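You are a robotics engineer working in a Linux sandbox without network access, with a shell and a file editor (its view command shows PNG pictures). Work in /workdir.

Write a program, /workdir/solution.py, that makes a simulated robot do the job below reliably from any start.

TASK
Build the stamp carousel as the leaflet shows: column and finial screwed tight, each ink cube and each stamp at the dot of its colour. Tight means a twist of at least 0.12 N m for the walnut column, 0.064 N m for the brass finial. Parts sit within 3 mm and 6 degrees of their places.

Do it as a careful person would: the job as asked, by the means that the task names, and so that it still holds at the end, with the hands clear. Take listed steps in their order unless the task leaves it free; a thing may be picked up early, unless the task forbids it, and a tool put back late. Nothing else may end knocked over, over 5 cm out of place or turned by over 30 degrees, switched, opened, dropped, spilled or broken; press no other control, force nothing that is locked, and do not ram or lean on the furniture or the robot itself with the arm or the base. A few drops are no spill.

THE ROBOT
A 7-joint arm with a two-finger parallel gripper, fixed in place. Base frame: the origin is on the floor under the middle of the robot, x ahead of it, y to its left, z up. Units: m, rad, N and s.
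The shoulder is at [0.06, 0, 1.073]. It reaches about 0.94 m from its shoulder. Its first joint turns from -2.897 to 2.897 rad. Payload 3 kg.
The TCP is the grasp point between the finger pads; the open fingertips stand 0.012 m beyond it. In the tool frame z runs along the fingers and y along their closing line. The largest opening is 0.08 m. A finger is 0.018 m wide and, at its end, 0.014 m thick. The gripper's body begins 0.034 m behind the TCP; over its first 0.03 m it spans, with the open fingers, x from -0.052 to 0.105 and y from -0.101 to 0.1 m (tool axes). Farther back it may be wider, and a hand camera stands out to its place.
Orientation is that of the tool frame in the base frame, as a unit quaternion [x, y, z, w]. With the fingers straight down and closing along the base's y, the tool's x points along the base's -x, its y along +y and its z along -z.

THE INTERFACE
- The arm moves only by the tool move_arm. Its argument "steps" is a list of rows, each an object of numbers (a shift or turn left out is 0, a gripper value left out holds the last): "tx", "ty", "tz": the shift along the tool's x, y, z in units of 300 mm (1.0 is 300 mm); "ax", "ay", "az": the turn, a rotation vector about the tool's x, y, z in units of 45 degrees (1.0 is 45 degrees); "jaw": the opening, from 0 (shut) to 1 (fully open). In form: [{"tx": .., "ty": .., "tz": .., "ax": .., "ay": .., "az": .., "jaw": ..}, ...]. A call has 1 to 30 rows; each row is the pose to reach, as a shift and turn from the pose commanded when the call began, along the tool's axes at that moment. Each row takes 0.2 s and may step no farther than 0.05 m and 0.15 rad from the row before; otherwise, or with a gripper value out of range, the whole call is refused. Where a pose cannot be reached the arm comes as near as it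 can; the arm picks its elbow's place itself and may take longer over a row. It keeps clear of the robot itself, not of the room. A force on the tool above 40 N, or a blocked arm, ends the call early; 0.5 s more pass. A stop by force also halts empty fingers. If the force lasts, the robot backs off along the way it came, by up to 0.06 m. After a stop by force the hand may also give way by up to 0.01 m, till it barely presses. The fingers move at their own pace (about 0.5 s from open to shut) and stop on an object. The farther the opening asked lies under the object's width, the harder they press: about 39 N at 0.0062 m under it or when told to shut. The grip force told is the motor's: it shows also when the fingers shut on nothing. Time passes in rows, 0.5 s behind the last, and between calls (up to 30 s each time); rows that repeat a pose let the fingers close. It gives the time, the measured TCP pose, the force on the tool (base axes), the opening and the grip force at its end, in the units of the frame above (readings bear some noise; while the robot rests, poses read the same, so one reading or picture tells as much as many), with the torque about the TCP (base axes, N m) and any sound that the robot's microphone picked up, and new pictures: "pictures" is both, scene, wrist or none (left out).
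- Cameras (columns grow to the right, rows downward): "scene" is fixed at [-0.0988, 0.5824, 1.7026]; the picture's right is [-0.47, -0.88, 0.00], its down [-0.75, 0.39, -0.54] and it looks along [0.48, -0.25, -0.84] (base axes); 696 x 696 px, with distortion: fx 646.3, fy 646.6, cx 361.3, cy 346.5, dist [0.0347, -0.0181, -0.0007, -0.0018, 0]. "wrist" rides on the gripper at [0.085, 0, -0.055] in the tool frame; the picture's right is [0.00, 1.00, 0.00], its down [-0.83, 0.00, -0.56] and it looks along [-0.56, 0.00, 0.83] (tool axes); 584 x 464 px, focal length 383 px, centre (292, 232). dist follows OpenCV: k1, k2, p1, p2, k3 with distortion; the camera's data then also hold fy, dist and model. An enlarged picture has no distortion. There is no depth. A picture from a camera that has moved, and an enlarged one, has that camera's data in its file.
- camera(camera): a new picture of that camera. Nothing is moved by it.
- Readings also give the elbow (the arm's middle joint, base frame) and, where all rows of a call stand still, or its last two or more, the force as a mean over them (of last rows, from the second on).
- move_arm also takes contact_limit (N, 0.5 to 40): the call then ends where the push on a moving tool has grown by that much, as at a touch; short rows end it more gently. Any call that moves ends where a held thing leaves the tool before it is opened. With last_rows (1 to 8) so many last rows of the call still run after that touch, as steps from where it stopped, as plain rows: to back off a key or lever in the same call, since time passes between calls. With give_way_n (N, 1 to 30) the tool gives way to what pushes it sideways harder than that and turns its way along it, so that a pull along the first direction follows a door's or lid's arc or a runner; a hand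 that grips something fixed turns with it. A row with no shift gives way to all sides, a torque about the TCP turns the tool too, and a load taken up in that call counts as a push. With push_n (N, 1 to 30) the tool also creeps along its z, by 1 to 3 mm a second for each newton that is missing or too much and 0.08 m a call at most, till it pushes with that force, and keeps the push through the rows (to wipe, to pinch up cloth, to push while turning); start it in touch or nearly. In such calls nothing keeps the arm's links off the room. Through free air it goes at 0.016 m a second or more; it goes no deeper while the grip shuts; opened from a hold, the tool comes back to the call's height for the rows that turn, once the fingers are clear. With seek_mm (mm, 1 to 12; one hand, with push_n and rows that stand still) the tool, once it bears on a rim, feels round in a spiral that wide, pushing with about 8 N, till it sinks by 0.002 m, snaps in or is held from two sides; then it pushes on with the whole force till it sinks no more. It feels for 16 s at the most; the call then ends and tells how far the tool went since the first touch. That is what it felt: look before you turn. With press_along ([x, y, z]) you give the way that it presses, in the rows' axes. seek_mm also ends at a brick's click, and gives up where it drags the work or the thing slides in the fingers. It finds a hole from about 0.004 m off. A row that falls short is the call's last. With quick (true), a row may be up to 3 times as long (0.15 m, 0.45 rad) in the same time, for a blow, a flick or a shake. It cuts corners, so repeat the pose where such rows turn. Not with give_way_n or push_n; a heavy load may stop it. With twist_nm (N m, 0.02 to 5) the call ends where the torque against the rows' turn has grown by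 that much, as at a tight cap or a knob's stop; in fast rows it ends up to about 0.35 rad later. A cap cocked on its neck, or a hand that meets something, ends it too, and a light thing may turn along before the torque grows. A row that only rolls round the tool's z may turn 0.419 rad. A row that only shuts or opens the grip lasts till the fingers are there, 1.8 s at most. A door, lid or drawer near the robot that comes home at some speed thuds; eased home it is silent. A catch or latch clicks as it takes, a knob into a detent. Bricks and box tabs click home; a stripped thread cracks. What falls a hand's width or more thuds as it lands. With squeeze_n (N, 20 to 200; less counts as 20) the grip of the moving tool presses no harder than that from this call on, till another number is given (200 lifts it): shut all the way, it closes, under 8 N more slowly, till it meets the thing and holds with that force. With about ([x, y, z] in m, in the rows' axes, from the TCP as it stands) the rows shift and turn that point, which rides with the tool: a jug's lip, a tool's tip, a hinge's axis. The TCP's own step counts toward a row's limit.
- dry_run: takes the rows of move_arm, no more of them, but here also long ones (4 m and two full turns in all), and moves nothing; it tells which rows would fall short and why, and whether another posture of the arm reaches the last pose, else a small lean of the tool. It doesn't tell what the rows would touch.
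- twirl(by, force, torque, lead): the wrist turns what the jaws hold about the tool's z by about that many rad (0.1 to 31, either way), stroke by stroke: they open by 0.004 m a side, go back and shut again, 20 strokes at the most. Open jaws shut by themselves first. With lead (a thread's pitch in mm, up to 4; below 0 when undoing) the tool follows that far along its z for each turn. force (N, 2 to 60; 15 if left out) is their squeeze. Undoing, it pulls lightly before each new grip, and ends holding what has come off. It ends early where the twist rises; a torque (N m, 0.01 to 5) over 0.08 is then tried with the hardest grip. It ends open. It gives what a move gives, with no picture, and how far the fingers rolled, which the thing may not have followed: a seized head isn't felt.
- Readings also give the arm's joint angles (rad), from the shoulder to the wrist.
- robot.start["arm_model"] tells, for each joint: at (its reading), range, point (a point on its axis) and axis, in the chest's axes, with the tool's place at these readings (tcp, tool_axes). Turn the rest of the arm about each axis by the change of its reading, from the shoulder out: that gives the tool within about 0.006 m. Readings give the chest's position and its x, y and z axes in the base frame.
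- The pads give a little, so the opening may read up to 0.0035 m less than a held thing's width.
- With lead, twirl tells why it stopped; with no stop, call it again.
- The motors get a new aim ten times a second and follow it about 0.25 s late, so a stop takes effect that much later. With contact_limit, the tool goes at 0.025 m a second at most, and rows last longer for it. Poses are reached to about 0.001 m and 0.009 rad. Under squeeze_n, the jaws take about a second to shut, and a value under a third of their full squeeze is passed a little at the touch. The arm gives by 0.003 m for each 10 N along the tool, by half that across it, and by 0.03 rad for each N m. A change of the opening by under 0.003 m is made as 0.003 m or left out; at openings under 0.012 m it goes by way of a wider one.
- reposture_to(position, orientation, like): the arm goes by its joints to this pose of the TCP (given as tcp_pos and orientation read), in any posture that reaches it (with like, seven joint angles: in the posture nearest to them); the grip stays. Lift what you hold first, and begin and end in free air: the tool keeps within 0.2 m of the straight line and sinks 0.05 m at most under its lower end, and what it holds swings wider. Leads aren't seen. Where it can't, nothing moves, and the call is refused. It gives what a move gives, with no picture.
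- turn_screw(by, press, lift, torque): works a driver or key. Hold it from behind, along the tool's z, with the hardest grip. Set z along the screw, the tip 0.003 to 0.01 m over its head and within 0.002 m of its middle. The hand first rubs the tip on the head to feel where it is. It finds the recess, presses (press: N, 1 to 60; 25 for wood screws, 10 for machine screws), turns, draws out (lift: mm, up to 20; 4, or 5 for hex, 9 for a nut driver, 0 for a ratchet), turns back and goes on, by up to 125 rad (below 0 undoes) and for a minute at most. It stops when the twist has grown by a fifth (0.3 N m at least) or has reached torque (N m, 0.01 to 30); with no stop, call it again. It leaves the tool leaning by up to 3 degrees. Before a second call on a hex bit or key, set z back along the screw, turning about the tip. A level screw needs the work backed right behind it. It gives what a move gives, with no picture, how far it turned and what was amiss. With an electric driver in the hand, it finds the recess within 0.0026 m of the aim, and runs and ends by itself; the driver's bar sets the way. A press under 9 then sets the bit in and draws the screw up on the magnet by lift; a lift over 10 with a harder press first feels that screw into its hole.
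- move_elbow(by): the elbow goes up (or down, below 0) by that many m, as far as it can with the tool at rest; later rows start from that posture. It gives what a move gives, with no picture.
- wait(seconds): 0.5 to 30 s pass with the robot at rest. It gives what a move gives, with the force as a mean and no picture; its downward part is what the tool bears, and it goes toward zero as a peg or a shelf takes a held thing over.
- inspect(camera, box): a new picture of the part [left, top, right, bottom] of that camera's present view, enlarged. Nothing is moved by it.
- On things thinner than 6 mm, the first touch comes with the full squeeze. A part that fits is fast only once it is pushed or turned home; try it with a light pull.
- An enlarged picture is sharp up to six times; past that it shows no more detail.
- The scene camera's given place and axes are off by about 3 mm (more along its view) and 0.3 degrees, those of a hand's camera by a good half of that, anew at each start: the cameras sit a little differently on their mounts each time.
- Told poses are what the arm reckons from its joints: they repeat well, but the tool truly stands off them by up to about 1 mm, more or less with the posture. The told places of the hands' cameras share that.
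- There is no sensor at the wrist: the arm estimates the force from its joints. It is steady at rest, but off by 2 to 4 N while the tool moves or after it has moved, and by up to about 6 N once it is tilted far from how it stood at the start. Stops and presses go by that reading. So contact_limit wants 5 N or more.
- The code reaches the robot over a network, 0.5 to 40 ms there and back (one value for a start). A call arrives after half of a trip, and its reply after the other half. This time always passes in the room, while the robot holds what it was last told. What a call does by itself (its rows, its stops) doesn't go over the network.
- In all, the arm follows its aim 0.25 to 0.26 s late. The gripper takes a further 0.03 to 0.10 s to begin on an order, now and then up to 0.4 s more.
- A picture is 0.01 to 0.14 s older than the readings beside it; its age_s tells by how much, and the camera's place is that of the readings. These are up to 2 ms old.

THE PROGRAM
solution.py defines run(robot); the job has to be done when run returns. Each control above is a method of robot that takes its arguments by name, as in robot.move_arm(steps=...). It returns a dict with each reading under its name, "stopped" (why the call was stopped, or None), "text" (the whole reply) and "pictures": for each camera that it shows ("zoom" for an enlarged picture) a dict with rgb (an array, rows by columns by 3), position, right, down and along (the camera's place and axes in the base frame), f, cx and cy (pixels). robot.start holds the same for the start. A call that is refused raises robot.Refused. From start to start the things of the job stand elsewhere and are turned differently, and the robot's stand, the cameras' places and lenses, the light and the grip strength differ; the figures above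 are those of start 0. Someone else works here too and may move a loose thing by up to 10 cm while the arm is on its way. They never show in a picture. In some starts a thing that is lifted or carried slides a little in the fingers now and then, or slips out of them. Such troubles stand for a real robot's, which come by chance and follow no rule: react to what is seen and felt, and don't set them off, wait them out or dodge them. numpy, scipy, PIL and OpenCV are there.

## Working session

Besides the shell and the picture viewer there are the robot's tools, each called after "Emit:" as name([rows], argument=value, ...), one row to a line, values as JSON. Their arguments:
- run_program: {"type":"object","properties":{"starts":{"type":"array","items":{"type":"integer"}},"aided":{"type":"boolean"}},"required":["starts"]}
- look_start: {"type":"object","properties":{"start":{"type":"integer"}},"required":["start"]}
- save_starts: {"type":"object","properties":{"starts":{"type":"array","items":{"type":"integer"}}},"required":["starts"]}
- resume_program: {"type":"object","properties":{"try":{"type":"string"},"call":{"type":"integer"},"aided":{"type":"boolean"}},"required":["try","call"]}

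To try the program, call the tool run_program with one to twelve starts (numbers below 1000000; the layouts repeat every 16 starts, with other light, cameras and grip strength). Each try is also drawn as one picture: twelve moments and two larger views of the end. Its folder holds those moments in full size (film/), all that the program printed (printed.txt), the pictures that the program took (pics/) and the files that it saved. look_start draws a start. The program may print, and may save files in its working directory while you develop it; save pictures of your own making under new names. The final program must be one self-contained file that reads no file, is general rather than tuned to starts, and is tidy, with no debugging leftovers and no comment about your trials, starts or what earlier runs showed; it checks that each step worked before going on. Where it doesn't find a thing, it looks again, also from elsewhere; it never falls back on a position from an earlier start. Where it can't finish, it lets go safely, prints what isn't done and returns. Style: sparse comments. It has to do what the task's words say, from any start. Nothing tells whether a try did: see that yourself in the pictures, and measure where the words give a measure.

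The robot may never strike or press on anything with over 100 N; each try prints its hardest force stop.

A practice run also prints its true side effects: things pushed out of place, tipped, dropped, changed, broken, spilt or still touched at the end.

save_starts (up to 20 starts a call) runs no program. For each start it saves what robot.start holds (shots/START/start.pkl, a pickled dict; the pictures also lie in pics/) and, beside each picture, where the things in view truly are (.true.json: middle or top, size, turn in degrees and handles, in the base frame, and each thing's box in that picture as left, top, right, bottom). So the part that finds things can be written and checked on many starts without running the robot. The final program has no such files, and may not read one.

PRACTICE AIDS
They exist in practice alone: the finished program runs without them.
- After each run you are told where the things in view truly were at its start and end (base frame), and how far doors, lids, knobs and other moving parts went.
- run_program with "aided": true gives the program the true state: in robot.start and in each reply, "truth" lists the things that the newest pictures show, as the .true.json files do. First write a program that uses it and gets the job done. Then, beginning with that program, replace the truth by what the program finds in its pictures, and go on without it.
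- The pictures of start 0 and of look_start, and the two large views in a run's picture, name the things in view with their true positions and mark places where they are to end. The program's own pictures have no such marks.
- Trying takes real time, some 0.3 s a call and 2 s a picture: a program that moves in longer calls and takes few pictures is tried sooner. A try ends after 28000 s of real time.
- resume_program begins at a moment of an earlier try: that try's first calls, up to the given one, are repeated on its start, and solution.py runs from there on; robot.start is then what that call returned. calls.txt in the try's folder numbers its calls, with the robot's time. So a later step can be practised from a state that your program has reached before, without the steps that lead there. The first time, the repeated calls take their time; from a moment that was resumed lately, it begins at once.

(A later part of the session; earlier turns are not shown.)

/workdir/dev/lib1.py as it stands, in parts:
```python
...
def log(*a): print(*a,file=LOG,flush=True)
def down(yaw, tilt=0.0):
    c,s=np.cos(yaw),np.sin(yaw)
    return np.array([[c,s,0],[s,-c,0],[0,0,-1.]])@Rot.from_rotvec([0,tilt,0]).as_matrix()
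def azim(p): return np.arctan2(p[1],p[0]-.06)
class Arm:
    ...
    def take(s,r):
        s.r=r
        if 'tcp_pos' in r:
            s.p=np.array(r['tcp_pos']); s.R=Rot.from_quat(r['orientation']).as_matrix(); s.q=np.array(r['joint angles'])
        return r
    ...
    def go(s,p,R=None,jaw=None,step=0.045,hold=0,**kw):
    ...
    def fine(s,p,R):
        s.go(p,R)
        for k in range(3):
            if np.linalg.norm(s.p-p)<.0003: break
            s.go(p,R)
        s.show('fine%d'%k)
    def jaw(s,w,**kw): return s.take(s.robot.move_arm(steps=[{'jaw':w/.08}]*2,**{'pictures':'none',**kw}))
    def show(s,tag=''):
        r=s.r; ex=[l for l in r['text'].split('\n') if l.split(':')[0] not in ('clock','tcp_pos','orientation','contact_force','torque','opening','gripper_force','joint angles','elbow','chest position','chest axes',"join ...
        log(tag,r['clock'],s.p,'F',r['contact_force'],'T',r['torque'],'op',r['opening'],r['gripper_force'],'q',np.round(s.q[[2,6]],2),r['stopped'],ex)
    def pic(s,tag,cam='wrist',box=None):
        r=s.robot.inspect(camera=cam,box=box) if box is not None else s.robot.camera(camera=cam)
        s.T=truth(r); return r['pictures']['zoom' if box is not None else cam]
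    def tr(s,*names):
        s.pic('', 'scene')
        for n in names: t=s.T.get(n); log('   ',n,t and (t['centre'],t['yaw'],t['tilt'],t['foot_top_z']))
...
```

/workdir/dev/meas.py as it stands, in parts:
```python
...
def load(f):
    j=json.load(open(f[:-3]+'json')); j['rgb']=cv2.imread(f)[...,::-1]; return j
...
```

```bash
cd /workdir; cat $(ls -d runs/* | tail -1)/log.txt | cut -c1-150
```

```text
fine2 98.5 [0.2752 0.5463 0.8998] F [1.1, 0.6, -0.6] T [-0.06, 0.17, 0.06] op 0.0403 0.1 q [ 0.63 -2.51] None []
fine2 101.5 [0.2753 0.546  0.8652] F [0.7, -0.3, 0.1] T [0.1, 0.11, 0.0] op 0.0403 0.2 q [ 0.58 -2.46] None []
roll 0.1 yaw 0.709 q7 -2.372 F [1.3, 0.8, 0.5] T [-0.04, 0.12, 0.04] 0.0403 0.2  []
roll 0.1 yaw 0.609 q7 -2.283 F [-0.1, -0.1, -0.5] T [0.08, 0.01, 0.0] 0.0403 0.1  []
roll 0.1 yaw 0.507 q7 -2.189 F [-0.1, 1.4, -0.8] T [0.02, -0.05, 0.08] 0.0403 0.0  []
grip 104.8 [0.2757 0.5455 0.865 ] F [1.3, -0.9, 0.0] T [-0.03, -0.04, 0.05] op 0.0266 25.0 q [ 0.53 -2.19] None ['mean force: [0.87, -0.24, -0.15]']
roll 0.4 yaw 0.112 q7 -1.827 F [1.1, -3.1, 0.2] T [-0.08, 0.08, 0.1] 0.0266 25.1  []
roll 0.4 yaw -0.289 q7 -1.459 F [1.4, -0.9, 0.2] T [0.02, 0.15, 0.03] 0.0266 24.9  []
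roll 0.4 yaw -0.690 q7 -1.11 F [1.0, -0.2, 0.1] T [-0.02, 0.1, -0.02] 0.0269 25.1  []
roll 0.4 yaw -1.091 q7 -0.737 F [0.1, 0.7, 0.5] T [0.1, -0.05, -0.03] 0.0269 25.1  []
roll 0.4 yaw -1.493 q7 -0.365 F [4.0, 0.2, -4.1] T [0.05, 0.16, 0.18] 0.0269 24.9  []
roll 0.4 yaw -1.897 q7 0.01 F [4.3, 0.4, -3.6] T [0.01, 0.11, 0.11] 0.0269 25.4  []
roll 0.4 yaw -2.295 q7 0.38 F [2.4, -0.8, -2.6] T [0.17, 0.12, 0.16] 0.0269 25.2  []
roll 0.4 yaw -2.690 q7 0.75 F [2.0, -3.5, -2.8] T [0.03, 0.19, 0.07] 0.0269 24.6  []
    walnut column ([0.275, 0.546, 0.83], 88.0, 0, [0.767, 0.892])
    carousel foot ([0.275, 0.545, 0.764], 0.0, 0, [0.749, 0.779])
roll 0.05 yaw -2.743 q7 0.801 F [0.3, -2.5, -1.6] T [-0.05, 0.03, 0.1] 0.0269 24.7  []
roll 0.05 yaw -2.792 q7 0.846 F [0.5, -3.6, -2.0] T [0.05, 0.23, 0.11] 0.0269 25.1  []
roll 0.05 yaw -2.843 q7 0.892 F [0.2, -3.9, -2.9] T [0.12, 0.11, 0.11] 0.0269 25.1  []
roll 0.05 yaw -2.889 q7 0.937 F [1.1, -5.4, -2.6] T [0.03, 0.12, 0.03] 0.0269 25.1  []
roll 0.05 yaw -2.941 q7 0.967 F [0.2, -2.3, -3.6] T [0.12, 0.13, 0.17] 0.0269 24.4  []
    walnut column ([0.275, 0.546, 0.83], 73.0, 0, [0.767, 0.892])
    carousel foot ([0.275, 0.546, 0.764], 0.0, 0, [0.749, 0.779])
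roll 0.05 yaw -2.989 q7 1.012 F [0.1, -2.3, -4.0] T [0.34, -0.02, 0.13] 0.0269 25.2  []
roll 0.05 yaw -3.038 q7 1.058 F [-0.4, -4.9, -1.9] T [0.12, -0.05, 0.12] 0.0269 24.8  []
roll 0.05 yaw -3.094 q7 1.11 F [0.7, -2.6, -3.4] T [-0.01, 0.24, 0.18] 0.0269 25.0  []
roll 0.05 yaw -3.140 q7 1.152 F [-1.0, -3.9, -3.2] T [0.0, 0.04, 0.13] 0.0269 25.1  []
roll 0.05 yaw 3.094 q7 1.197 F [-0.5, -4.0, -2.2] T [-0.03, 0.09, 0.17] 0.0269 24.8  []
    walnut column ([0.275, 0.546, 0.83], 59.0, 0, [0.767, 0.892])
    carousel foot ([0.275, 0.546, 0.764], 0.0, 0, [0.749, 0.779])
roll 0.05 yaw 3.040 q7 1.25 F [0.4, -2.7, -3.3] T [-0.18, 0.18, 0.22] 0.0269 24.9  []
roll 0.05 yaw 2.993 q7 1.292 F [-0.3, -2.9, -3.9] T [-0.08, 0.14, 0.19] 0.0269 24.9  []
roll 0.05 yaw 2.941 q7 1.339 F [-0.5, -0.6, -4.3] T [-0.03, 0.01, 0.17] 0.0269 24.8  []
roll 0.05 yaw 2.893 q7 1.382 F [-1.5, -3.1, -3.2] T [-0.01, -0.04, 0.2] 0.0269 24.9  []
roll 0.05 yaw 2.846 q7 1.428 F [0.5, -0.3, -3.9] T [-0.03, 0.09, 0.08] 0.0269 24.7  []
    walnut column ([0.275, 0.546, 0.83], 45.0, 0, [0.767, 0.892])
    carousel foot ([0.275, 0.546, 0.764], 0.0, 0, [0.749, 0.779])
roll 0.05 yaw 2.792 q7 1.477 F [-1.2, -3.3, -1.9] T [0.0, 0.0, 0.05] 0.0269 25.0  []
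roll 0.05 yaw 2.743 q7 1.522 F [-0.2, 1.0, -4.3] T [-0.12, 0.01, 0.11] 0.0269 25.0  []
roll 0.05 yaw 2.694 q7 1.567 F [0.8, 0.4, -4.3] T [-0.1, 0.11, 0.1] 0.0269 25.5  []
roll 0.05 yaw 2.642 q7 1.616 F [0.3, 0.2, -2.7] T [-0.08, 0.12, 0.08] 0.0269 25.3  []
roll 0.05 yaw 2.597 q7 1.656 F [-0.5, -2.6, -3.5] T [-0.21, 0.08, 0.12] 0.0269 25.7  []
    walnut column ([0.275, 0.546, 0.83], 31.0, 0, [0.767, 0.892])
    carousel foot ([0.275, 0.546, 0.764], 0.0, 0, [0.749, 0.779])
roll 0.05 yaw 2.543 q7 1.705 F [0.0, 0.5, -3.0] T [-0.12, 0.1, 0.1] 0.0269 25.6  []
roll 0.05 yaw 2.494 q7 1.752 F [-0.9, -2.7, -3.2] T [0.05, 0.04, 0.14] 0.0269 24.5  []
roll 0.05 yaw 2.447 q7 1.796 F [0.8, -0.3, -4.2] T [-0.03, 0.05, 0.17] 0.0269 25.2  []
roll 0.05 yaw 2.403 q7 1.836 F [1.8, 1.4, -3.7] T [-0.18, 0.14, 0.22] 0.0269 25.2  []
roll 0.05 yaw 2.351 q7 1.883 F [0.2, -0.3, -4.0] T [0.09, 0.1, 0.19] 0.0269 25.0  []
    walnut column ([0.275, 0.546, 0.829], 17.0, 0, [0.767, 0.892])
    carousel foot ([0.275, 0.546, 0.764], -1.0, 0, [0.749, 0.779])
roll 0.05 yaw 2.298 q7 1.932 F [0.3, -0.2, -3.8] T [0.06, 0.11, 0.19] 0.0269 25.2  []
roll -0.03 yaw 2.318 q7 1.915 F [0.8, 0.3, -3.6] T [0.12, 0.21, -0.16] 0.0269 24.9  []
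roll -0.03 yaw 2.347 q7 1.888 F [0.0, -0.2, -3.8] T [0.11, 0.06, -0.21] 0.0269 24.9  []
roll -0.03 yaw 2.379 q7 1.861 F [0.7, -0.6, -4.4] T [0.08, 0.05, -0.23] 0.0269 25.2  []
roll -0.03 yaw 2.411 q7 1.831 F [0.4, -0.5, -3.9] T [0.04, 0.07, -0.16] 0.0269 25.0  []
roll -0.03 yaw 2.441 q7 1.803 F [-0.8, 0.7, -3.4] T [0.01, -0.04, -0.1] 0.0269 25.5  []
roll -0.03 yaw 2.473 q7 1.775 F [-0.4, 0.0, -3.0] T [0.02, 0.0, -0.1] 0.0269 25.1  []
roll -0.03 yaw 2.499 q7 1.751 F [-0.5, 1.0, -3.2] T [-0.09, 0.01, -0.1] 0.0269 25.2  []
roll -0.03 yaw 2.532 q7 1.721 F [-0.2, 1.3, -3.7] T [-0.07, -0.04, -0.06] 0.0269 24.8  []
roll -0.03 yaw 2.559 q7 1.696 F [-0.6, -0.1, -2.7] T [0.03, -0.02, -0.08] 0.0269 25.0  []
roll -0.03 yaw 2.589 q7 1.67 F [0.1, -0.3, -3.3] T [0.12, 0.09, -0.02] 0.0269 25.2  []
    walnut column ([0.275, 0.546, 0.829], 30.0, 0, [0.767, 0.892])
    carousel foot ([0.275, 0.546, 0.764], -1.0, 0, [0.749, 0.779])
```

```bash
cd /workdir; cat dev/lib1.py - > solution.py <<'E'
def run(robot):
    a=Arm(robot); F=np.array([.276,.546,0]); at=lambda c,z:np.array([c[0],c[1],z])
    a.jaw(.04); a.go(at(F,.93),a.R); R=down(azim(F)+4.2); a.go(at(F,.93),R); a.take(robot.move_elbow(by=.3))
    a.fine(at(F,.90),R); a.fine(at(F,.768+.097),R)
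    for tq in (.06,.09,.12,.15,.18,.22,.26,.32,.4,.55):
        a.take(robot.twirl(by=8,lead=1.25,torque=tq,force=25)); r=a.r
        a.pic('','scene'); c,f=a.T['walnut column'],a.T['carousel foot']
        log(tq,r['clock'],a.p,r['orientation'],np.round(a.q[[2,6]],2),[l for l in r['text'].split('\n')[12:] if 'chest' not in l],'col',c['yaw'],c['foot_top_z'],'foot',f['yaw'],f['centre'])
    log({k:v for k,v in r.items() if k not in('text','truth','pictures')})
E
```

```text
(no output)
```

Emit:
resume_program(try="005_start2", call=22, aided=true)

```text
start 2: the program ran to its end; ended at 266 s after 32 calls; force stops 0; side effects: none; picture: runs/007_start2/film.png
truly, at the start (base frame, m): carousel foot middle [0.276, 0.546, 0.764], turned 0.0 degrees; red ink cube middle [0.141, 0.551, 0.759], turned 8.0 degrees; green ink cube middle [0.133, 0.407, 0.759], turned -38.0 degrees; blue ink cube middle [0.141, 0.621, 0.759], turned 8.0 degrees; black ink cube middle [0.141, 0.476, 0.759], turned -6.0 degrees; notched wheel middle [-0.087, 0.59, 0.759], turned -90.0 degrees; pink flower stamp middle [0.586, 0.611, 0.781], turned 0.0 degrees; orange flower stamp middle [0.508, 0.436, 0.781], turned -21.0 degrees; yellow flower stamp middle [0.591, 0.531, 0.781], turned 0.0 degrees; green flower stamp middle [0.636, 0.455, 0.781], turned 155.0 degrees; blue flower stamp middle [0.491, 0.636, 0.781], turned -89.0 degrees; purple flower stamp middle [0.521, 0.562, 0.781], turned 136.0 degrees; walnut column middle [0.411, 0.606, 0.811], turned 0.0 degrees; brass finial middle [0.412, 0.424, 0.759], turned 97.0 degrees; teal craft board middle [0.276, 0.536, 0.751], turned 0.0 degrees
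truly, at the end (base frame, m): carousel foot middle [0.276, 0.546, 0.764], turned 0.0 degrees; green ink cube middle [0.133, 0.407, 0.759], turned -38.0 degrees; black ink cube middle [0.141, 0.476, 0.759], turned -6.0 degrees; pink flower stamp middle [0.586, 0.611, 0.781], turned 0.0 degrees; orange flower stamp middle [0.508, 0.436, 0.781], turned -21.0 degrees; yellow flower stamp middle [0.591, 0.531, 0.781], turned 0.0 degrees; green flower stamp middle [0.636, 0.455, 0.781], turned 155.0 degrees; blue flower stamp middle [0.491, 0.636, 0.781], turned -89.0 degrees; purple flower stamp middle [0.521, 0.562, 0.781], turned 136.0 degrees; walnut column middle [0.276, 0.546, 0.829], turned 8.0 degrees; brass finial middle [0.412, 0.424, 0.759], turned 97.0 degrees; teal craft board middle [0.276, 0.536, 0.751], turned 0.0 degrees; leaflet middle [0.244, 0.897, 0.873], turned 5.0 degrees
```

```bash
cd /workdir; cat $(ls -d runs/* | tail -1)/log.txt | cut -c1-700
```

```text
fine2 95.0 [0.2752 0.5462 0.9004] F [0.2, 0.5, -0.3] T [0.01, 0.11, 0.11] op 0.0403 0.1 q [ 0.53 -0.86] None []
fine2 97.9 [0.2756 0.5459 0.8659] F [0.1, 1.2, -0.5] T [-0.06, 0.0, 0.06] op 0.0403 0.1 q [ 0.5  -0.83] None []
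0.06 126.9 [0.2759 0.5458 0.8653] [-0.598, 0.802, -0.004, 0.002] [ 0.12 -0.02] ['fingers rolled: 4.119', 'strokes: 4', 'stopped: the twist at the wrist rose to the torque asked for'] col 36.0 [0.767, 0.892] foot 0.0 [0.276, 0.546, 0.764]
0.09 137.9 [0.276  0.5458 0.8653] [-0.532, 0.847, -0.004, 0.002] [0.1  0.13] ['fingers rolled: 0.035', 'strokes: 2', 'stopped: the twist at the wrist rose to the torque asked for'] col 25.0 [0.767, 0.892] foot 0.0 [0.276, 0.546, 0.764]
0.12 148.5 [0.276  0.5457 0.8653] [-0.495, 0.869, -0.004, 0.002] [0.09 0.21] ['fingers rolled: 0.035', 'strokes: 2', 'stopped: the twist at the wrist rose to the torque asked for'] col 22.0 [0.767, 0.892] foot 0.0 [0.276, 0.546, 0.764]
0.15 159.2 [0.2759 0.5456 0.8653] [-0.459, 0.889, -0.004, 0.002] [0.08 0.29] ['fingers rolled: 0.035', 'strokes: 2', 'stopped: the twist at the wrist rose to the torque asked for'] col 18.0 [0.767, 0.892] foot 0.0 [0.276, 0.546, 0.764]
0.18 170.1 [0.2759 0.5455 0.8653] [-0.423, 0.906, -0.005, 0.002] [0.08 0.37] ['fingers rolled: 0.035', 'strokes: 2', 'stopped: the twist at the wrist rose to the torque asked for'] col 14.0 [0.767, 0.892] foot 0.0 [0.276, 0.546, 0.764]
0.22 181.4 [0.2757 0.5454 0.8653] [-0.369, 0.929, -0.004, 0.002] [0.06 0.48] ['fingers rolled: 0.017', 'strokes: 2', 'stopped: the twist at the wrist rose to the torque asked for'] col 10.0 [0.767, 0.892] foot 0.0 [0.276, 0.546, 0.764]
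0.26 192.6 [0.276  0.5456 0.8653] [-0.338, 0.941, -0.003, 0.002] [0.06 0.54] ['fingers rolled: 0.035', 'strokes: 2', 'stopped: the twist at the wrist rose to the torque asked for'] col 8.0 [0.767, 0.892] foot 0.0 [0.276, 0.546, 0.764]
0.32 203.1 [0.2761 0.5457 0.8654] [-0.322, 0.947, -0.002, 0.002] [0.06 0.57] ['fingers rolled: 0.017', 'strokes: 2', 'stopped: the twist at the wrist rose to the torque asked for'] col 8.0 [0.767, 0.892] foot 0.0 [0.276, 0.546, 0.764]
0.4 231.4 [0.2759 0.5454 0.865 ] [-0.505, 0.863, 0.0, 0.001] [0.04 0.15] ['fingers rolled: 2.164', 'strokes: 4', 'stopped: the twist at the wrist rose to the torque asked for'] col 8.0 [0.767, 0.892] foot 0.0 [0.276, 0.546, 0.764]
0.55 265.6 [0.2795 0.5439 0.8651] [0.32, 0.947, -0.002, 0.002] [-0.15  1.78] ['fingers rolled: 7.994', 'strokes: 4'] col 8.0 [0.767, 0.892] foot 0.0 [0.276, 0.546, 0.764]
{'stopped': None, 'clock': 265.6, 'tcp_pos': [0.2795, 0.5439, 0.8651], 'orientation': [0.32, 0.947, -0.002, 0.002], 'contact_force': [-0.5, -0.4, -1.0], 'mean force': [-0.27, -0.02, -0.38], 'torque': [0.06, 0.0, 0.08], 'opening': 0.042, 'gripper_force': 0.2, 'joint angles': [1.337, 0.417, -0.15, 2.082, 0.094, 0.653, 1.775], 'elbow': [0.1189, 0.1941, 1.329], 'chest position': [-0.0002, -0.0003, 1.0728], 'chest axes': [[1.0, 0.0, 0.0], [0.0, 1.0, 0.0], [0.0, 0.0, 1.0]], 'fingers rolled': 7.994, 'strokes': 4}
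```

```bash
cd /workdir; cat dev/lib1.py - > solution.py <<'E'
def run(robot):
    a=Arm(robot); F=np.array([.276,.546,0]); at=lambda c,z:np.array([c[0],c[1],z])
    a.jaw(.05); a.go(at(a.p,.95),a.R); W=np.array([-.087,.59]); R=down(azim(W)+np.pi); a.go(at(W,.95),R); a.take(robot.move_elbow(by=.3))
    a.fine(at(W,.80),R); a.fine(at(W,.7495+.0185),R); a.jaw(0); a.show('grip'); a.go(at(W,.80),R); a.pic('held'); a.go(at(W,.93),R)
    R=down(azim(F)+np.pi); a.go(at(F,.93),R); a.fine(at(F,.918),R); a.pic('over'); a.tr('notched wheel')
    a.go(at(F,.876),R,step=.002,contact_limit=6); a.show('touch'); a.tr('notched wheel','carousel foot'); a.pic('seated')
    a.jaw(.05); a.go(at(F,.95),R); a.tr('notched wheel')
    N=np.array([.412,.424]); R=down(azim(N)+3.9); a.go(at(N,.95),R); a.fine(at(N,.80),R); a.fine(at(N,.7495+.0155),R); a.jaw(0); a.show('grip'); a.go(at(N,.92),R); a.pic('held')
    R=down(azim(F)+np.pi); a.go(at(F,.92),R); a.fine(at(F,.912),R); a.pic('over'); a.tr('brass finial')
    a.go(at(F,.895),R,step=.002,contact_limit=6); a.show('touch'); a.tr('brass finial'); a.pic('seated')
    for tq,by in ((.06,31),(.06,31),(.08,8),(.10,8),(.12,8),(.15,8),(.18,8),(.22,8),(.27,8)):
        a.take(robot.twirl(by=by,lead=1.0,torque=tq,force=15)); r=a.r
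        a.pic('','scene'); c,f,w=a.T.get('brass finial',{}),a.T['walnut column'],a.T['notched wheel']
        log(tq,r['clock'],a.p,r['orientation'],np.round(a.q[[2,6]],2),[l for l in r['text'].split('\n')[12:] if 'chest' not in l],'fin',c.get('yaw'),c.get('foot_top_z'),'col',f['yaw'],'wheel',w['yaw'],w['foot_top_z'])
    a.jaw(.05); a.go(at(a.p,.98),a.R); a.pic('end')
E
```

```text
(no output)
```

Emit:
resume_program(try="007_start2", call=50, aided=true)

```text
start 2: the program ran to its end; ended at 524 s after 72 calls; force stops 2, the hardest at 55 N; side effects: none; picture: runs/008_start2/film.png
truly, at the start (base frame, m): carousel foot middle [0.276, 0.546, 0.764], turned 0.0 degrees; red ink cube middle [0.141, 0.551, 0.759], turned 8.0 degrees; green ink cube middle [0.133, 0.407, 0.759], turned -38.0 degrees; blue ink cube middle [0.141, 0.621, 0.759], turned 8.0 degrees; black ink cube middle [0.141, 0.476, 0.759], turned -6.0 degrees; notched wheel middle [-0.087, 0.59, 0.759], turned -90.0 degrees; pink flower stamp middle [0.586, 0.611, 0.781], turned 0.0 degrees; orange flower stamp middle [0.508, 0.436, 0.781], turned -21.0 degrees; yellow flower stamp middle [0.591, 0.531, 0.781], turned 0.0 degrees; green flower stamp middle [0.636, 0.455, 0.781], turned 155.0 degrees; blue flower stamp middle [0.491, 0.636, 0.781], turned -89.0 degrees; purple flower stamp middle [0.521, 0.562, 0.781], turned 136.0 degrees; walnut column middle [0.411, 0.606, 0.811], turned 0.0 degrees; brass finial middle [0.412, 0.424, 0.759], turned 97.0 degrees; teal craft board middle [0.276, 0.536, 0.751], turned 0.0 degrees
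truly, at the end (base frame, m): carousel foot middle [0.275, 0.546, 0.764], turned 0.0 degrees; red ink cube middle [0.141, 0.551, 0.759], turned 8.0 degrees; green ink cube middle [0.133, 0.407, 0.759], turned -38.0 degrees; blue ink cube middle [0.141, 0.621, 0.759], turned 8.0 degrees; black ink cube middle [0.141, 0.476, 0.759], turned -6.0 degrees; notched wheel middle [0.276, 0.545, 0.872], turned -125.0 degrees; pink flower stamp middle [0.586, 0.611, 0.781], turned 0.0 degrees; orange flower stamp middle [0.509, 0.437, 0.781], turned -21.0 degrees; yellow flower stamp middle [0.591, 0.531, 0.781], turned 0.0 degrees; green flower stamp middle [0.636, 0.455, 0.781], turned 155.0 degrees; blue flower stamp middle [0.491, 0.636, 0.781], turned -89.0 degrees; purple flower stamp middle [0.521, 0.562, 0.781], turned 136.0 degrees; walnut column middle [0.275, 0.546, 0.829], turned 8.0 degrees; brass finial middle [0.275, 0.546, 0.893], turned 83.0 degrees; teal craft board middle [0.276, 0.536, 0.751], turned 0.0 degrees; leaflet middle [0.244, 0.897, 0.873], turned 5.0 degrees
```

```bash
cd /workdir; cat $(ls -d runs/* | tail -1)/log.txt | cut -c1-260
```

```text
fine2 212.2 [-0.0872  0.5898  0.8001] F [0.6, -0.5, -1.5] T [0.08, 0.01, 0.06] op 0.05 0.0 q [0.31 0.22] None []
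fine2 215.1 [-0.0874  0.5894  0.7683] F [-0.2, 0.7, -0.8] T [0.13, -0.08, 0.14] op 0.05 0.0 q [0.29 0.23] None []
grip 216.2 [-0.0872  0.5896  0.7686] F [0.7, 1.0, 0.9] T [0.04, -0.07, 0.15] op 0.0287 24.9 q [0.29 0.23] None ['mean force: [0.56, 0.88, 0.56]']
fine2 223.3 [0.2761 0.5464 0.9182] F [-0.1, 0.9, -0.1] T [0.01, -0.01, 0.1] op 0.0287 24.8 q [0.16 0.05] None []
    notched wheel ([0.276, 0.547, 0.909], -126.0, 1, [0.897, 0.921])
touch 228.3 [0.2756 0.5456 0.8817] F [0.7, 0.2, 1.2] T [-0.05, 0.12, 0.06] op 0.0283 25.3 q [0.13 0.04] stopped in row 22: the force on the tool changed by as much as was asked; the commanded pose now lies on the row's line, as far along as the tool got ["stop
    notched wheel ([0.276, 0.546, 0.872], -126.0, 1, [0.86, 0.885])
    carousel foot ([0.276, 0.546, 0.764], 0.0, 0, [0.749, 0.779])
    notched wheel ([0.276, 0.546, 0.872], -126.0, 0, [0.862, 0.882])
fine2 235.7 [0.4117 0.4245 0.7992] F [0.2, 0.8, -0.2] T [-0.13, 0.09, 0.12] op 0.0493 0.0 q [ 0.04 -0.72] None []
fine2 239.1 [0.4142 0.4277 0.7741] F [-0.4, 1.0, 0.2] T [-0.06, 0.05, 0.12] op 0.0493 0.2 q [ 0.   -0.66] stopped in row 1: the force on the tool passed its limit at 50 N (the readings are from after the stop); the commanded pose is now the measured one ['stop
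grip 240.7 [0.4138 0.4274 0.7746] F [-0.3, 2.4, 1.6] T [-0.21, -0.17, 0.08] op 0.0248 24.8 q [ 0.02 -0.68] None ['mean force: [-0.75, 2.07, 2.19]', 'stops so far: 2, the hardest at 55 N']
fine2 247.3 [0.2765 0.5459 0.9137] F [1.2, -6.6, 21.7] T [-0.07, 0.04, 0.0] op 0.0245 25.2 q [0.11 0.04] None ['stops so far: 2, the hardest at 55 N']
    brass finial ([0.275, 0.542, 0.901], 75.0, 11, [0.888, 0.914])
touch 248.2 [0.2764 0.5468 0.9108] F [3.0, 2.5, 0.0] T [0.13, 0.2, 0.02] op 0.0248 25.6 q [0.11 0.04] stopped in row 1: the force on the tool changed by as much as was asked; the commanded pose now lies on the row's line, as far along as the tool got ['stops s
    brass finial ([0.276, 0.546, 0.899], 81.0, 0, [0.889, 0.91])
0.06 312.2 [0.2741 0.5471 0.9099] [0.511, 0.86, -0.003, -0.004] [-0.54  2.07] ['stops so far: 2, the hardest at 55 N', 'fingers rolled: 14.835', 'strokes: 6'] fin -48.0 [0.886, 0.907] col 8.0 wheel -125.0 [0.862, 0.882]
0.06 383.2 [0.2755 0.5459 0.9087] [0.514, 0.858, 0.0, -0.003] [-0.55  2.07] ['stops so far: 2, the hardest at 55 N', 'fingers rolled: 15.708', 'strokes: 6'] fin 131.0 [0.884, 0.905] col 8.0 wheel -125.0 [0.862, 0.882]
0.08 429.9 [0.2755 0.5454 0.9082] [0.94, -0.341, -0.006, 0.0] [ 0.16 -1.22] ['stops so far: 2, the hardest at 55 N', 'fingers rolled: 6.754', 'strokes: 5', 'stopped: the twist at the wrist rose to the torque asked for'] fin 92.0 [0.883, 0.904] col 8.0 wheel -1
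0.1 440.8 [0.2755 0.5454 0.9082] [0.93, -0.368, -0.006, 0.0] [ 0.16 -1.16] ['stops so far: 2, the hardest at 55 N', 'fingers rolled: 0.035', 'strokes: 2', 'stopped: the twist at the wrist rose to the torque asked for'] fin 83.0 [0.883, 0.904] col 8.0 wheel -12
0.12 452.1 [0.2755 0.5453 0.9083] [0.91, -0.414, -0.006, -0.002] [ 0.15 -1.06] ['stops so far: 2, the hardest at 55 N', 'fingers rolled: 0.035', 'strokes: 2', 'stopped: the twist at the wrist rose to the torque asked for'] fin 84.0 [0.883, 0.904] col 8.0 wheel
0.15 464.0 [0.2754 0.5457 0.9083] [0.845, -0.534, -0.007, -0.003] [ 0.13 -0.79] ['stops so far: 2, the hardest at 55 N', 'fingers rolled: 0.035', 'strokes: 2', 'stopped: the twist at the wrist rose to the torque asked for'] fin 82.0 [0.883, 0.904] col 8.0 whee
0.18 475.2 [0.2753 0.546  0.9082] [0.821, -0.571, -0.006, -0.004] [ 0.12 -0.7 ] ['stops so far: 2, the hardest at 55 N', 'fingers rolled: 0.035', 'strokes: 2', 'stopped: the twist at the wrist rose to the torque asked for'] fin 83.0 [0.883, 0.904] col 8.0 whee
0.22 489.6 [0.2758 0.5462 0.9085] [-0.546, 0.838, 0.006, 0.001] [0.03 0.04] ['stops so far: 2, the hardest at 55 N', 'fingers rolled: 0.663', 'strokes: 2', 'stopped: the twist at the wrist rose to the torque asked for'] fin 82.0 [0.883, 0.904] col 8.0 wheel -1
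0.27 522.0 [0.2756 0.5453 0.9089] [0.014, 1.0, 0.002, -0.004] [-0.19  1.15] ['stops so far: 2, the hardest at 55 N', 'fingers rolled: 4.241', 'strokes: 4', 'stopped: the twist at the wrist rose to the torque asked for'] fin 83.0 [0.883, 0.904] col 8.0 wheel -1
```

```bash
cd /workdir; python3 - <<'E'
import cv2,numpy as np,glob
f=sorted(glob.glob('/workdir/runs/008_start2/pics/*wrist.png')); g=sorted(glob.glob('/workdir/runs/005_start2/pics/*wrist.png')); print(len(f),len(g))
ims=[cv2.imread(x) for x in g[1:3]+f[-7:]]
im=np.vstack([np.hstack(ims[i*3:i*3+3]) for i in range(3)])
cv2.imwrite('/workdir/dev/t.png',cv2.resize(im,None,fx=.8,fy=.8,interpolation=cv2.INTER_AREA))
import pickle
from scipy.spatial.transform import Rotation as Rot
for s in range(0,16,3):
    st=pickle.load(open(f'/workdir/shots/{s}/start.pkl','rb')); w=st['pictures']['wrist']; R=np.array(st['arm_model']['tool_axes']).T; R2=Rot.from_quat(st['orientation']).as_matrix()
    print(np.round(R2.T@(w['position']-st['tcp_pos']),4),np.round(R2.T@w['along'],4),np.round(R2.T@w['right'],4), np.round(R.T@w['along'],4))
E
```

```text
7 4
[ 0.0847 -0.0001 -0.0554] [-5.616e-01 -1.000e-04  8.274e-01] [-3.e-04  1.e+00 -1.e-04] [-5.613e-01  5.000e-04  8.276e-01]
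[ 0.0855 -0.0001 -0.0555] [-0.5613  0.0009  0.8276] [ 1.5e-03  1.0e+00 -2.0e-04] [-5.619e-01  3.000e-04  8.272e-01]
[ 0.0853  0.0003 -0.0556] [-0.563  -0.0009  0.8264] [0.     1.     0.0011] [-0.5628 -0.0011  0.8265]
[ 0.0849  0.     -0.0559] [-0.563   0.0021  0.8265] [ 0.0022  1.     -0.0012] [-0.5624  0.0011  0.8269]
[ 0.0847 -0.0005 -0.0555] [-5.613e-01 -1.000e-04  8.276e-01] [-0.0018  1.     -0.001 ] [-5.620e-01  5.000e-04  8.272e-01]
[ 0.0853 -0.0004 -0.0554] [-5.620e-01 -7.000e-04  8.272e-01] [-2.2e-03  1.0e+00 -7.0e-04] [-0.5618 -0.0012  0.8274]
```

View /workdir/dev/t.png

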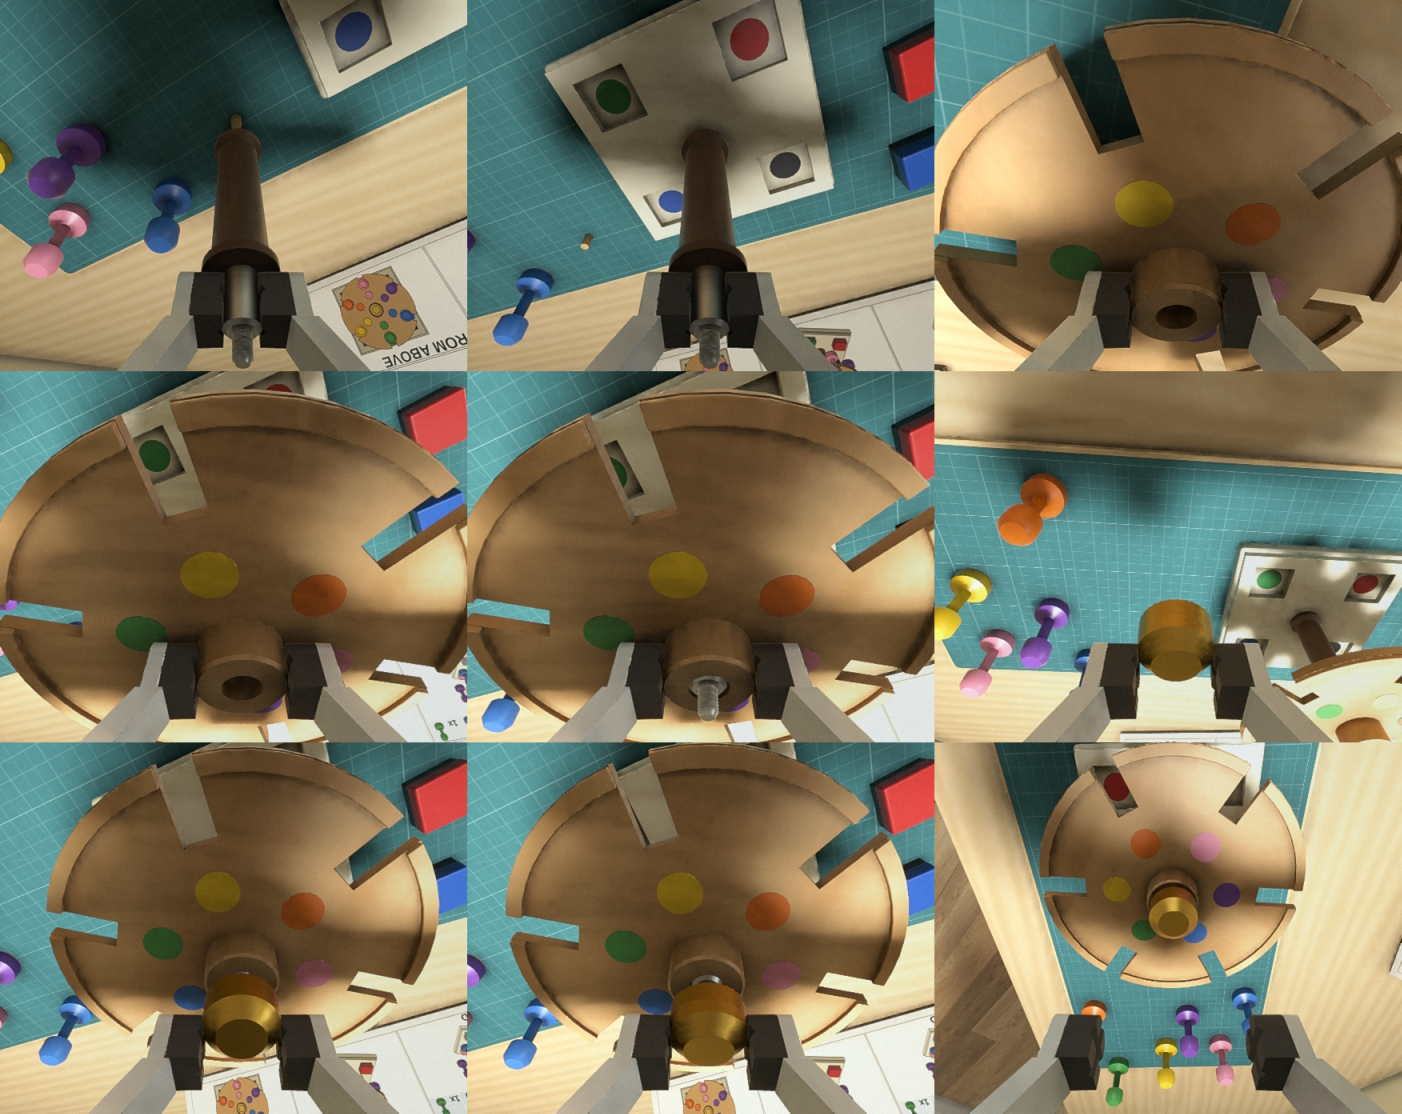

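```bash
cd /workdir; python3 - <<'E'
import pickle,numpy as np
L=pickle.load(open('runs/003_start15/log.pkl','rb'))
a=np.array([np.r_[l['R'].T@(l['pic']['position']-l['p'])*1e3,l['R'].T@l['pic']['along'],l['R'].T@l['pic']['right']] for l in L[:-1]])
print(np.round(a.mean(0),4),np.round(a.std(0),4))
E
cat dev/lib1.py - > solution.py <<'E'
def run(robot):
    a=Arm(robot); c=robot.start['pictures']['scene']
    p=np.array([.42,.25,.95]); 
    def zoom():
        d=a.p+a.R@[0.02,0,-.1]-c['position']; z=d@c['along']; u=c['cx']+c['f']*(d@c['right'])/z; v=c['cy']+c['f']*(d@c['down'])/z; h=c['f']*.16/z
        pic=a.pic('','scene',[int(np.clip(x,0,696)) for x in (u-h,v-h,u+h,v+h)]); a.log.append((pic,a.p,a.R))
    d=p-c['position']; d/=np.linalg.norm(d); y0=np.arctan2(d[1],d[0])
    el=np.arcsin(-d[2]); ax=np.array([-np.sin(y0),np.cos(y0),0]); Rl=Rot.from_rotvec(ax*el).as_matrix()
    log(y0,el)
    for yaw in (y0,y0+np.pi/2,y0+np.pi,y0+1.5*np.pi):
        a.go(p,down(yaw)); a.take(robot.move_elbow(by=.3)); a.go(p,Rl@down(yaw),hold=2); a.show(); zoom(); a.go(p,down(yaw))
    pickle.dump(a.log,open('log.pkl','wb'))
E
```

```text
[ 8.49199e+01 -2.35200e-01 -5.56143e+01 -5.62200e-01 -1.50000e-03
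  8.27000e-01 -2.00000e-03  1.00000e+00  5.00000e-04] [0.2729 0.2133 0.1582 0.0005 0.0007 0.0004 0.0008 0.     0.0008]
```

Emit:
run_program(starts=[1], aided=true)

```text
start 1: the program ran to its end; ended at 32 s after 20 calls; force stops 0; side effects: none; picture: runs/009_start1/film.png
truly, at the start (base frame, m): carousel foot middle [0.482, 0.342, 0.764], turned -44.0 degrees; red ink cube middle [0.389, 0.44, 0.759], turned -36.0 degrees; green ink cube middle [0.295, 0.311, 0.757], turned -170.0 degrees; blue ink cube middle [0.437, 0.49, 0.759], turned -36.0 degrees; black ink cube middle [0.336, 0.386, 0.759], turned -50.0 degrees; notched wheel middle [0.271, 0.592, 0.759], turned -25.0 degrees; pink flower stamp middle [0.769, 0.195, 0.781], turned -53.0 degrees; orange flower stamp middle [0.507, 0.017, 0.747], turned -100.0 degrees; yellow flower stamp middle [0.73, 0.103, 0.781], turned -165.0 degrees; green flower stamp middle [0.664, 0.018, 0.781], turned -2.0 degrees; blue flower stamp middle [0.684, 0.242, 0.781], turned -44.0 degrees; purple flower stamp middle [0.649, 0.175, 0.781], turned -23.0 degrees; walnut column middle [0.62, 0.291, 0.811], turned -44.0 degrees; brass finial middle [0.399, 0.201, 0.75], turned -88.0 degrees; teal craft board middle [0.475, 0.335, 0.751], turned -44.0 degrees
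truly, at the end (base frame, m): carousel foot middle [0.482, 0.342, 0.764], turned -44.0 degrees; red ink cube middle [0.389, 0.44, 0.759], turned -36.0 degrees; green ink cube middle [0.295, 0.311, 0.757], turned -170.0 degrees; blue ink cube middle [0.437, 0.49, 0.759], turned -36.0 degrees; black ink cube middle [0.336, 0.386, 0.759], turned -50.0 degrees; notched wheel middle [0.271, 0.592, 0.759], turned -25.0 degrees; pink flower stamp middle [0.769, 0.195, 0.781], turned -53.0 degrees; orange flower stamp middle [0.507, 0.017, 0.747], turned -100.0 degrees; yellow flower stamp middle [0.73, 0.103, 0.781], turned -165.0 degrees; green flower stamp middle [0.664, 0.018, 0.781], turned -2.0 degrees; blue flower stamp middle [0.684, 0.242, 0.781], turned -44.0 degrees; purple flower stamp middle [0.649, 0.175, 0.781], turned -23.0 degrees; walnut column middle [0.62, 0.291, 0.811], turned -44.0 degrees; brass finial middle [0.399, 0.201, 0.75], turned -88.0 degrees; teal craft board middle [0.475, 0.335, 0.751], turned -44.0 degrees
```

```bash
cd /workdir; python3 - <<'E'
import pickle,numpy as np,cv2,glob
L=pickle.load(open(sorted(glob.glob('runs/*/log.pkl'))[-1],'rb')); ims=[]
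for k,(pic,p,R) in enumerate(L):
    # resample onto the tool plane that faces the camera, 2 px per mm
    d=R.T@(p-pic['position']); ax=0 if abs(d[1])>abs(d[0]) else 1
    u,z=np.meshgrid(np.arange(-130,130,.5),np.arange(-260,30,.5)); P=np.zeros(u.shape+(3,)); P[...,ax]=u; P[...,2]=z
    D=p+P@R.T*1e-3-pic['position']; w=D@pic['along']
    im=cv2.remap(pic['rgb'][...,::-1],(pic['cx']+pic['f']*(D@pic['right'])/w).astype('f'),(pic['cy']+pic['f']*(D@pic['down'])/w).astype('f'),cv2.INTER_CUBIC)
    for g in range(-120,130,20): cv2.line(im,(260+2*g,0),(260+2*g,579),(0,255,255) if g==0 else (255,200,0),1); cv2.putText(im,str(g),(262+2*g,574),0,.33,(0,0,255))
    for g in range(-240,30,20): cv2.line(im,(0,520+2*g),(519,520+2*g),(0,255,255) if g==0 else (255,200,0),1); cv2.putText(im,str(g),(0,518+2*g),0,.33,(0,0,255))
    cv2.putText(im,'xy'[ax]+str(np.round(d,2)),(40,14),0,.5,(0,0,255)); ims.append(im)
cv2.imwrite('dev/t.png',np.hstack(ims))
E
```

```text
(no output)
```

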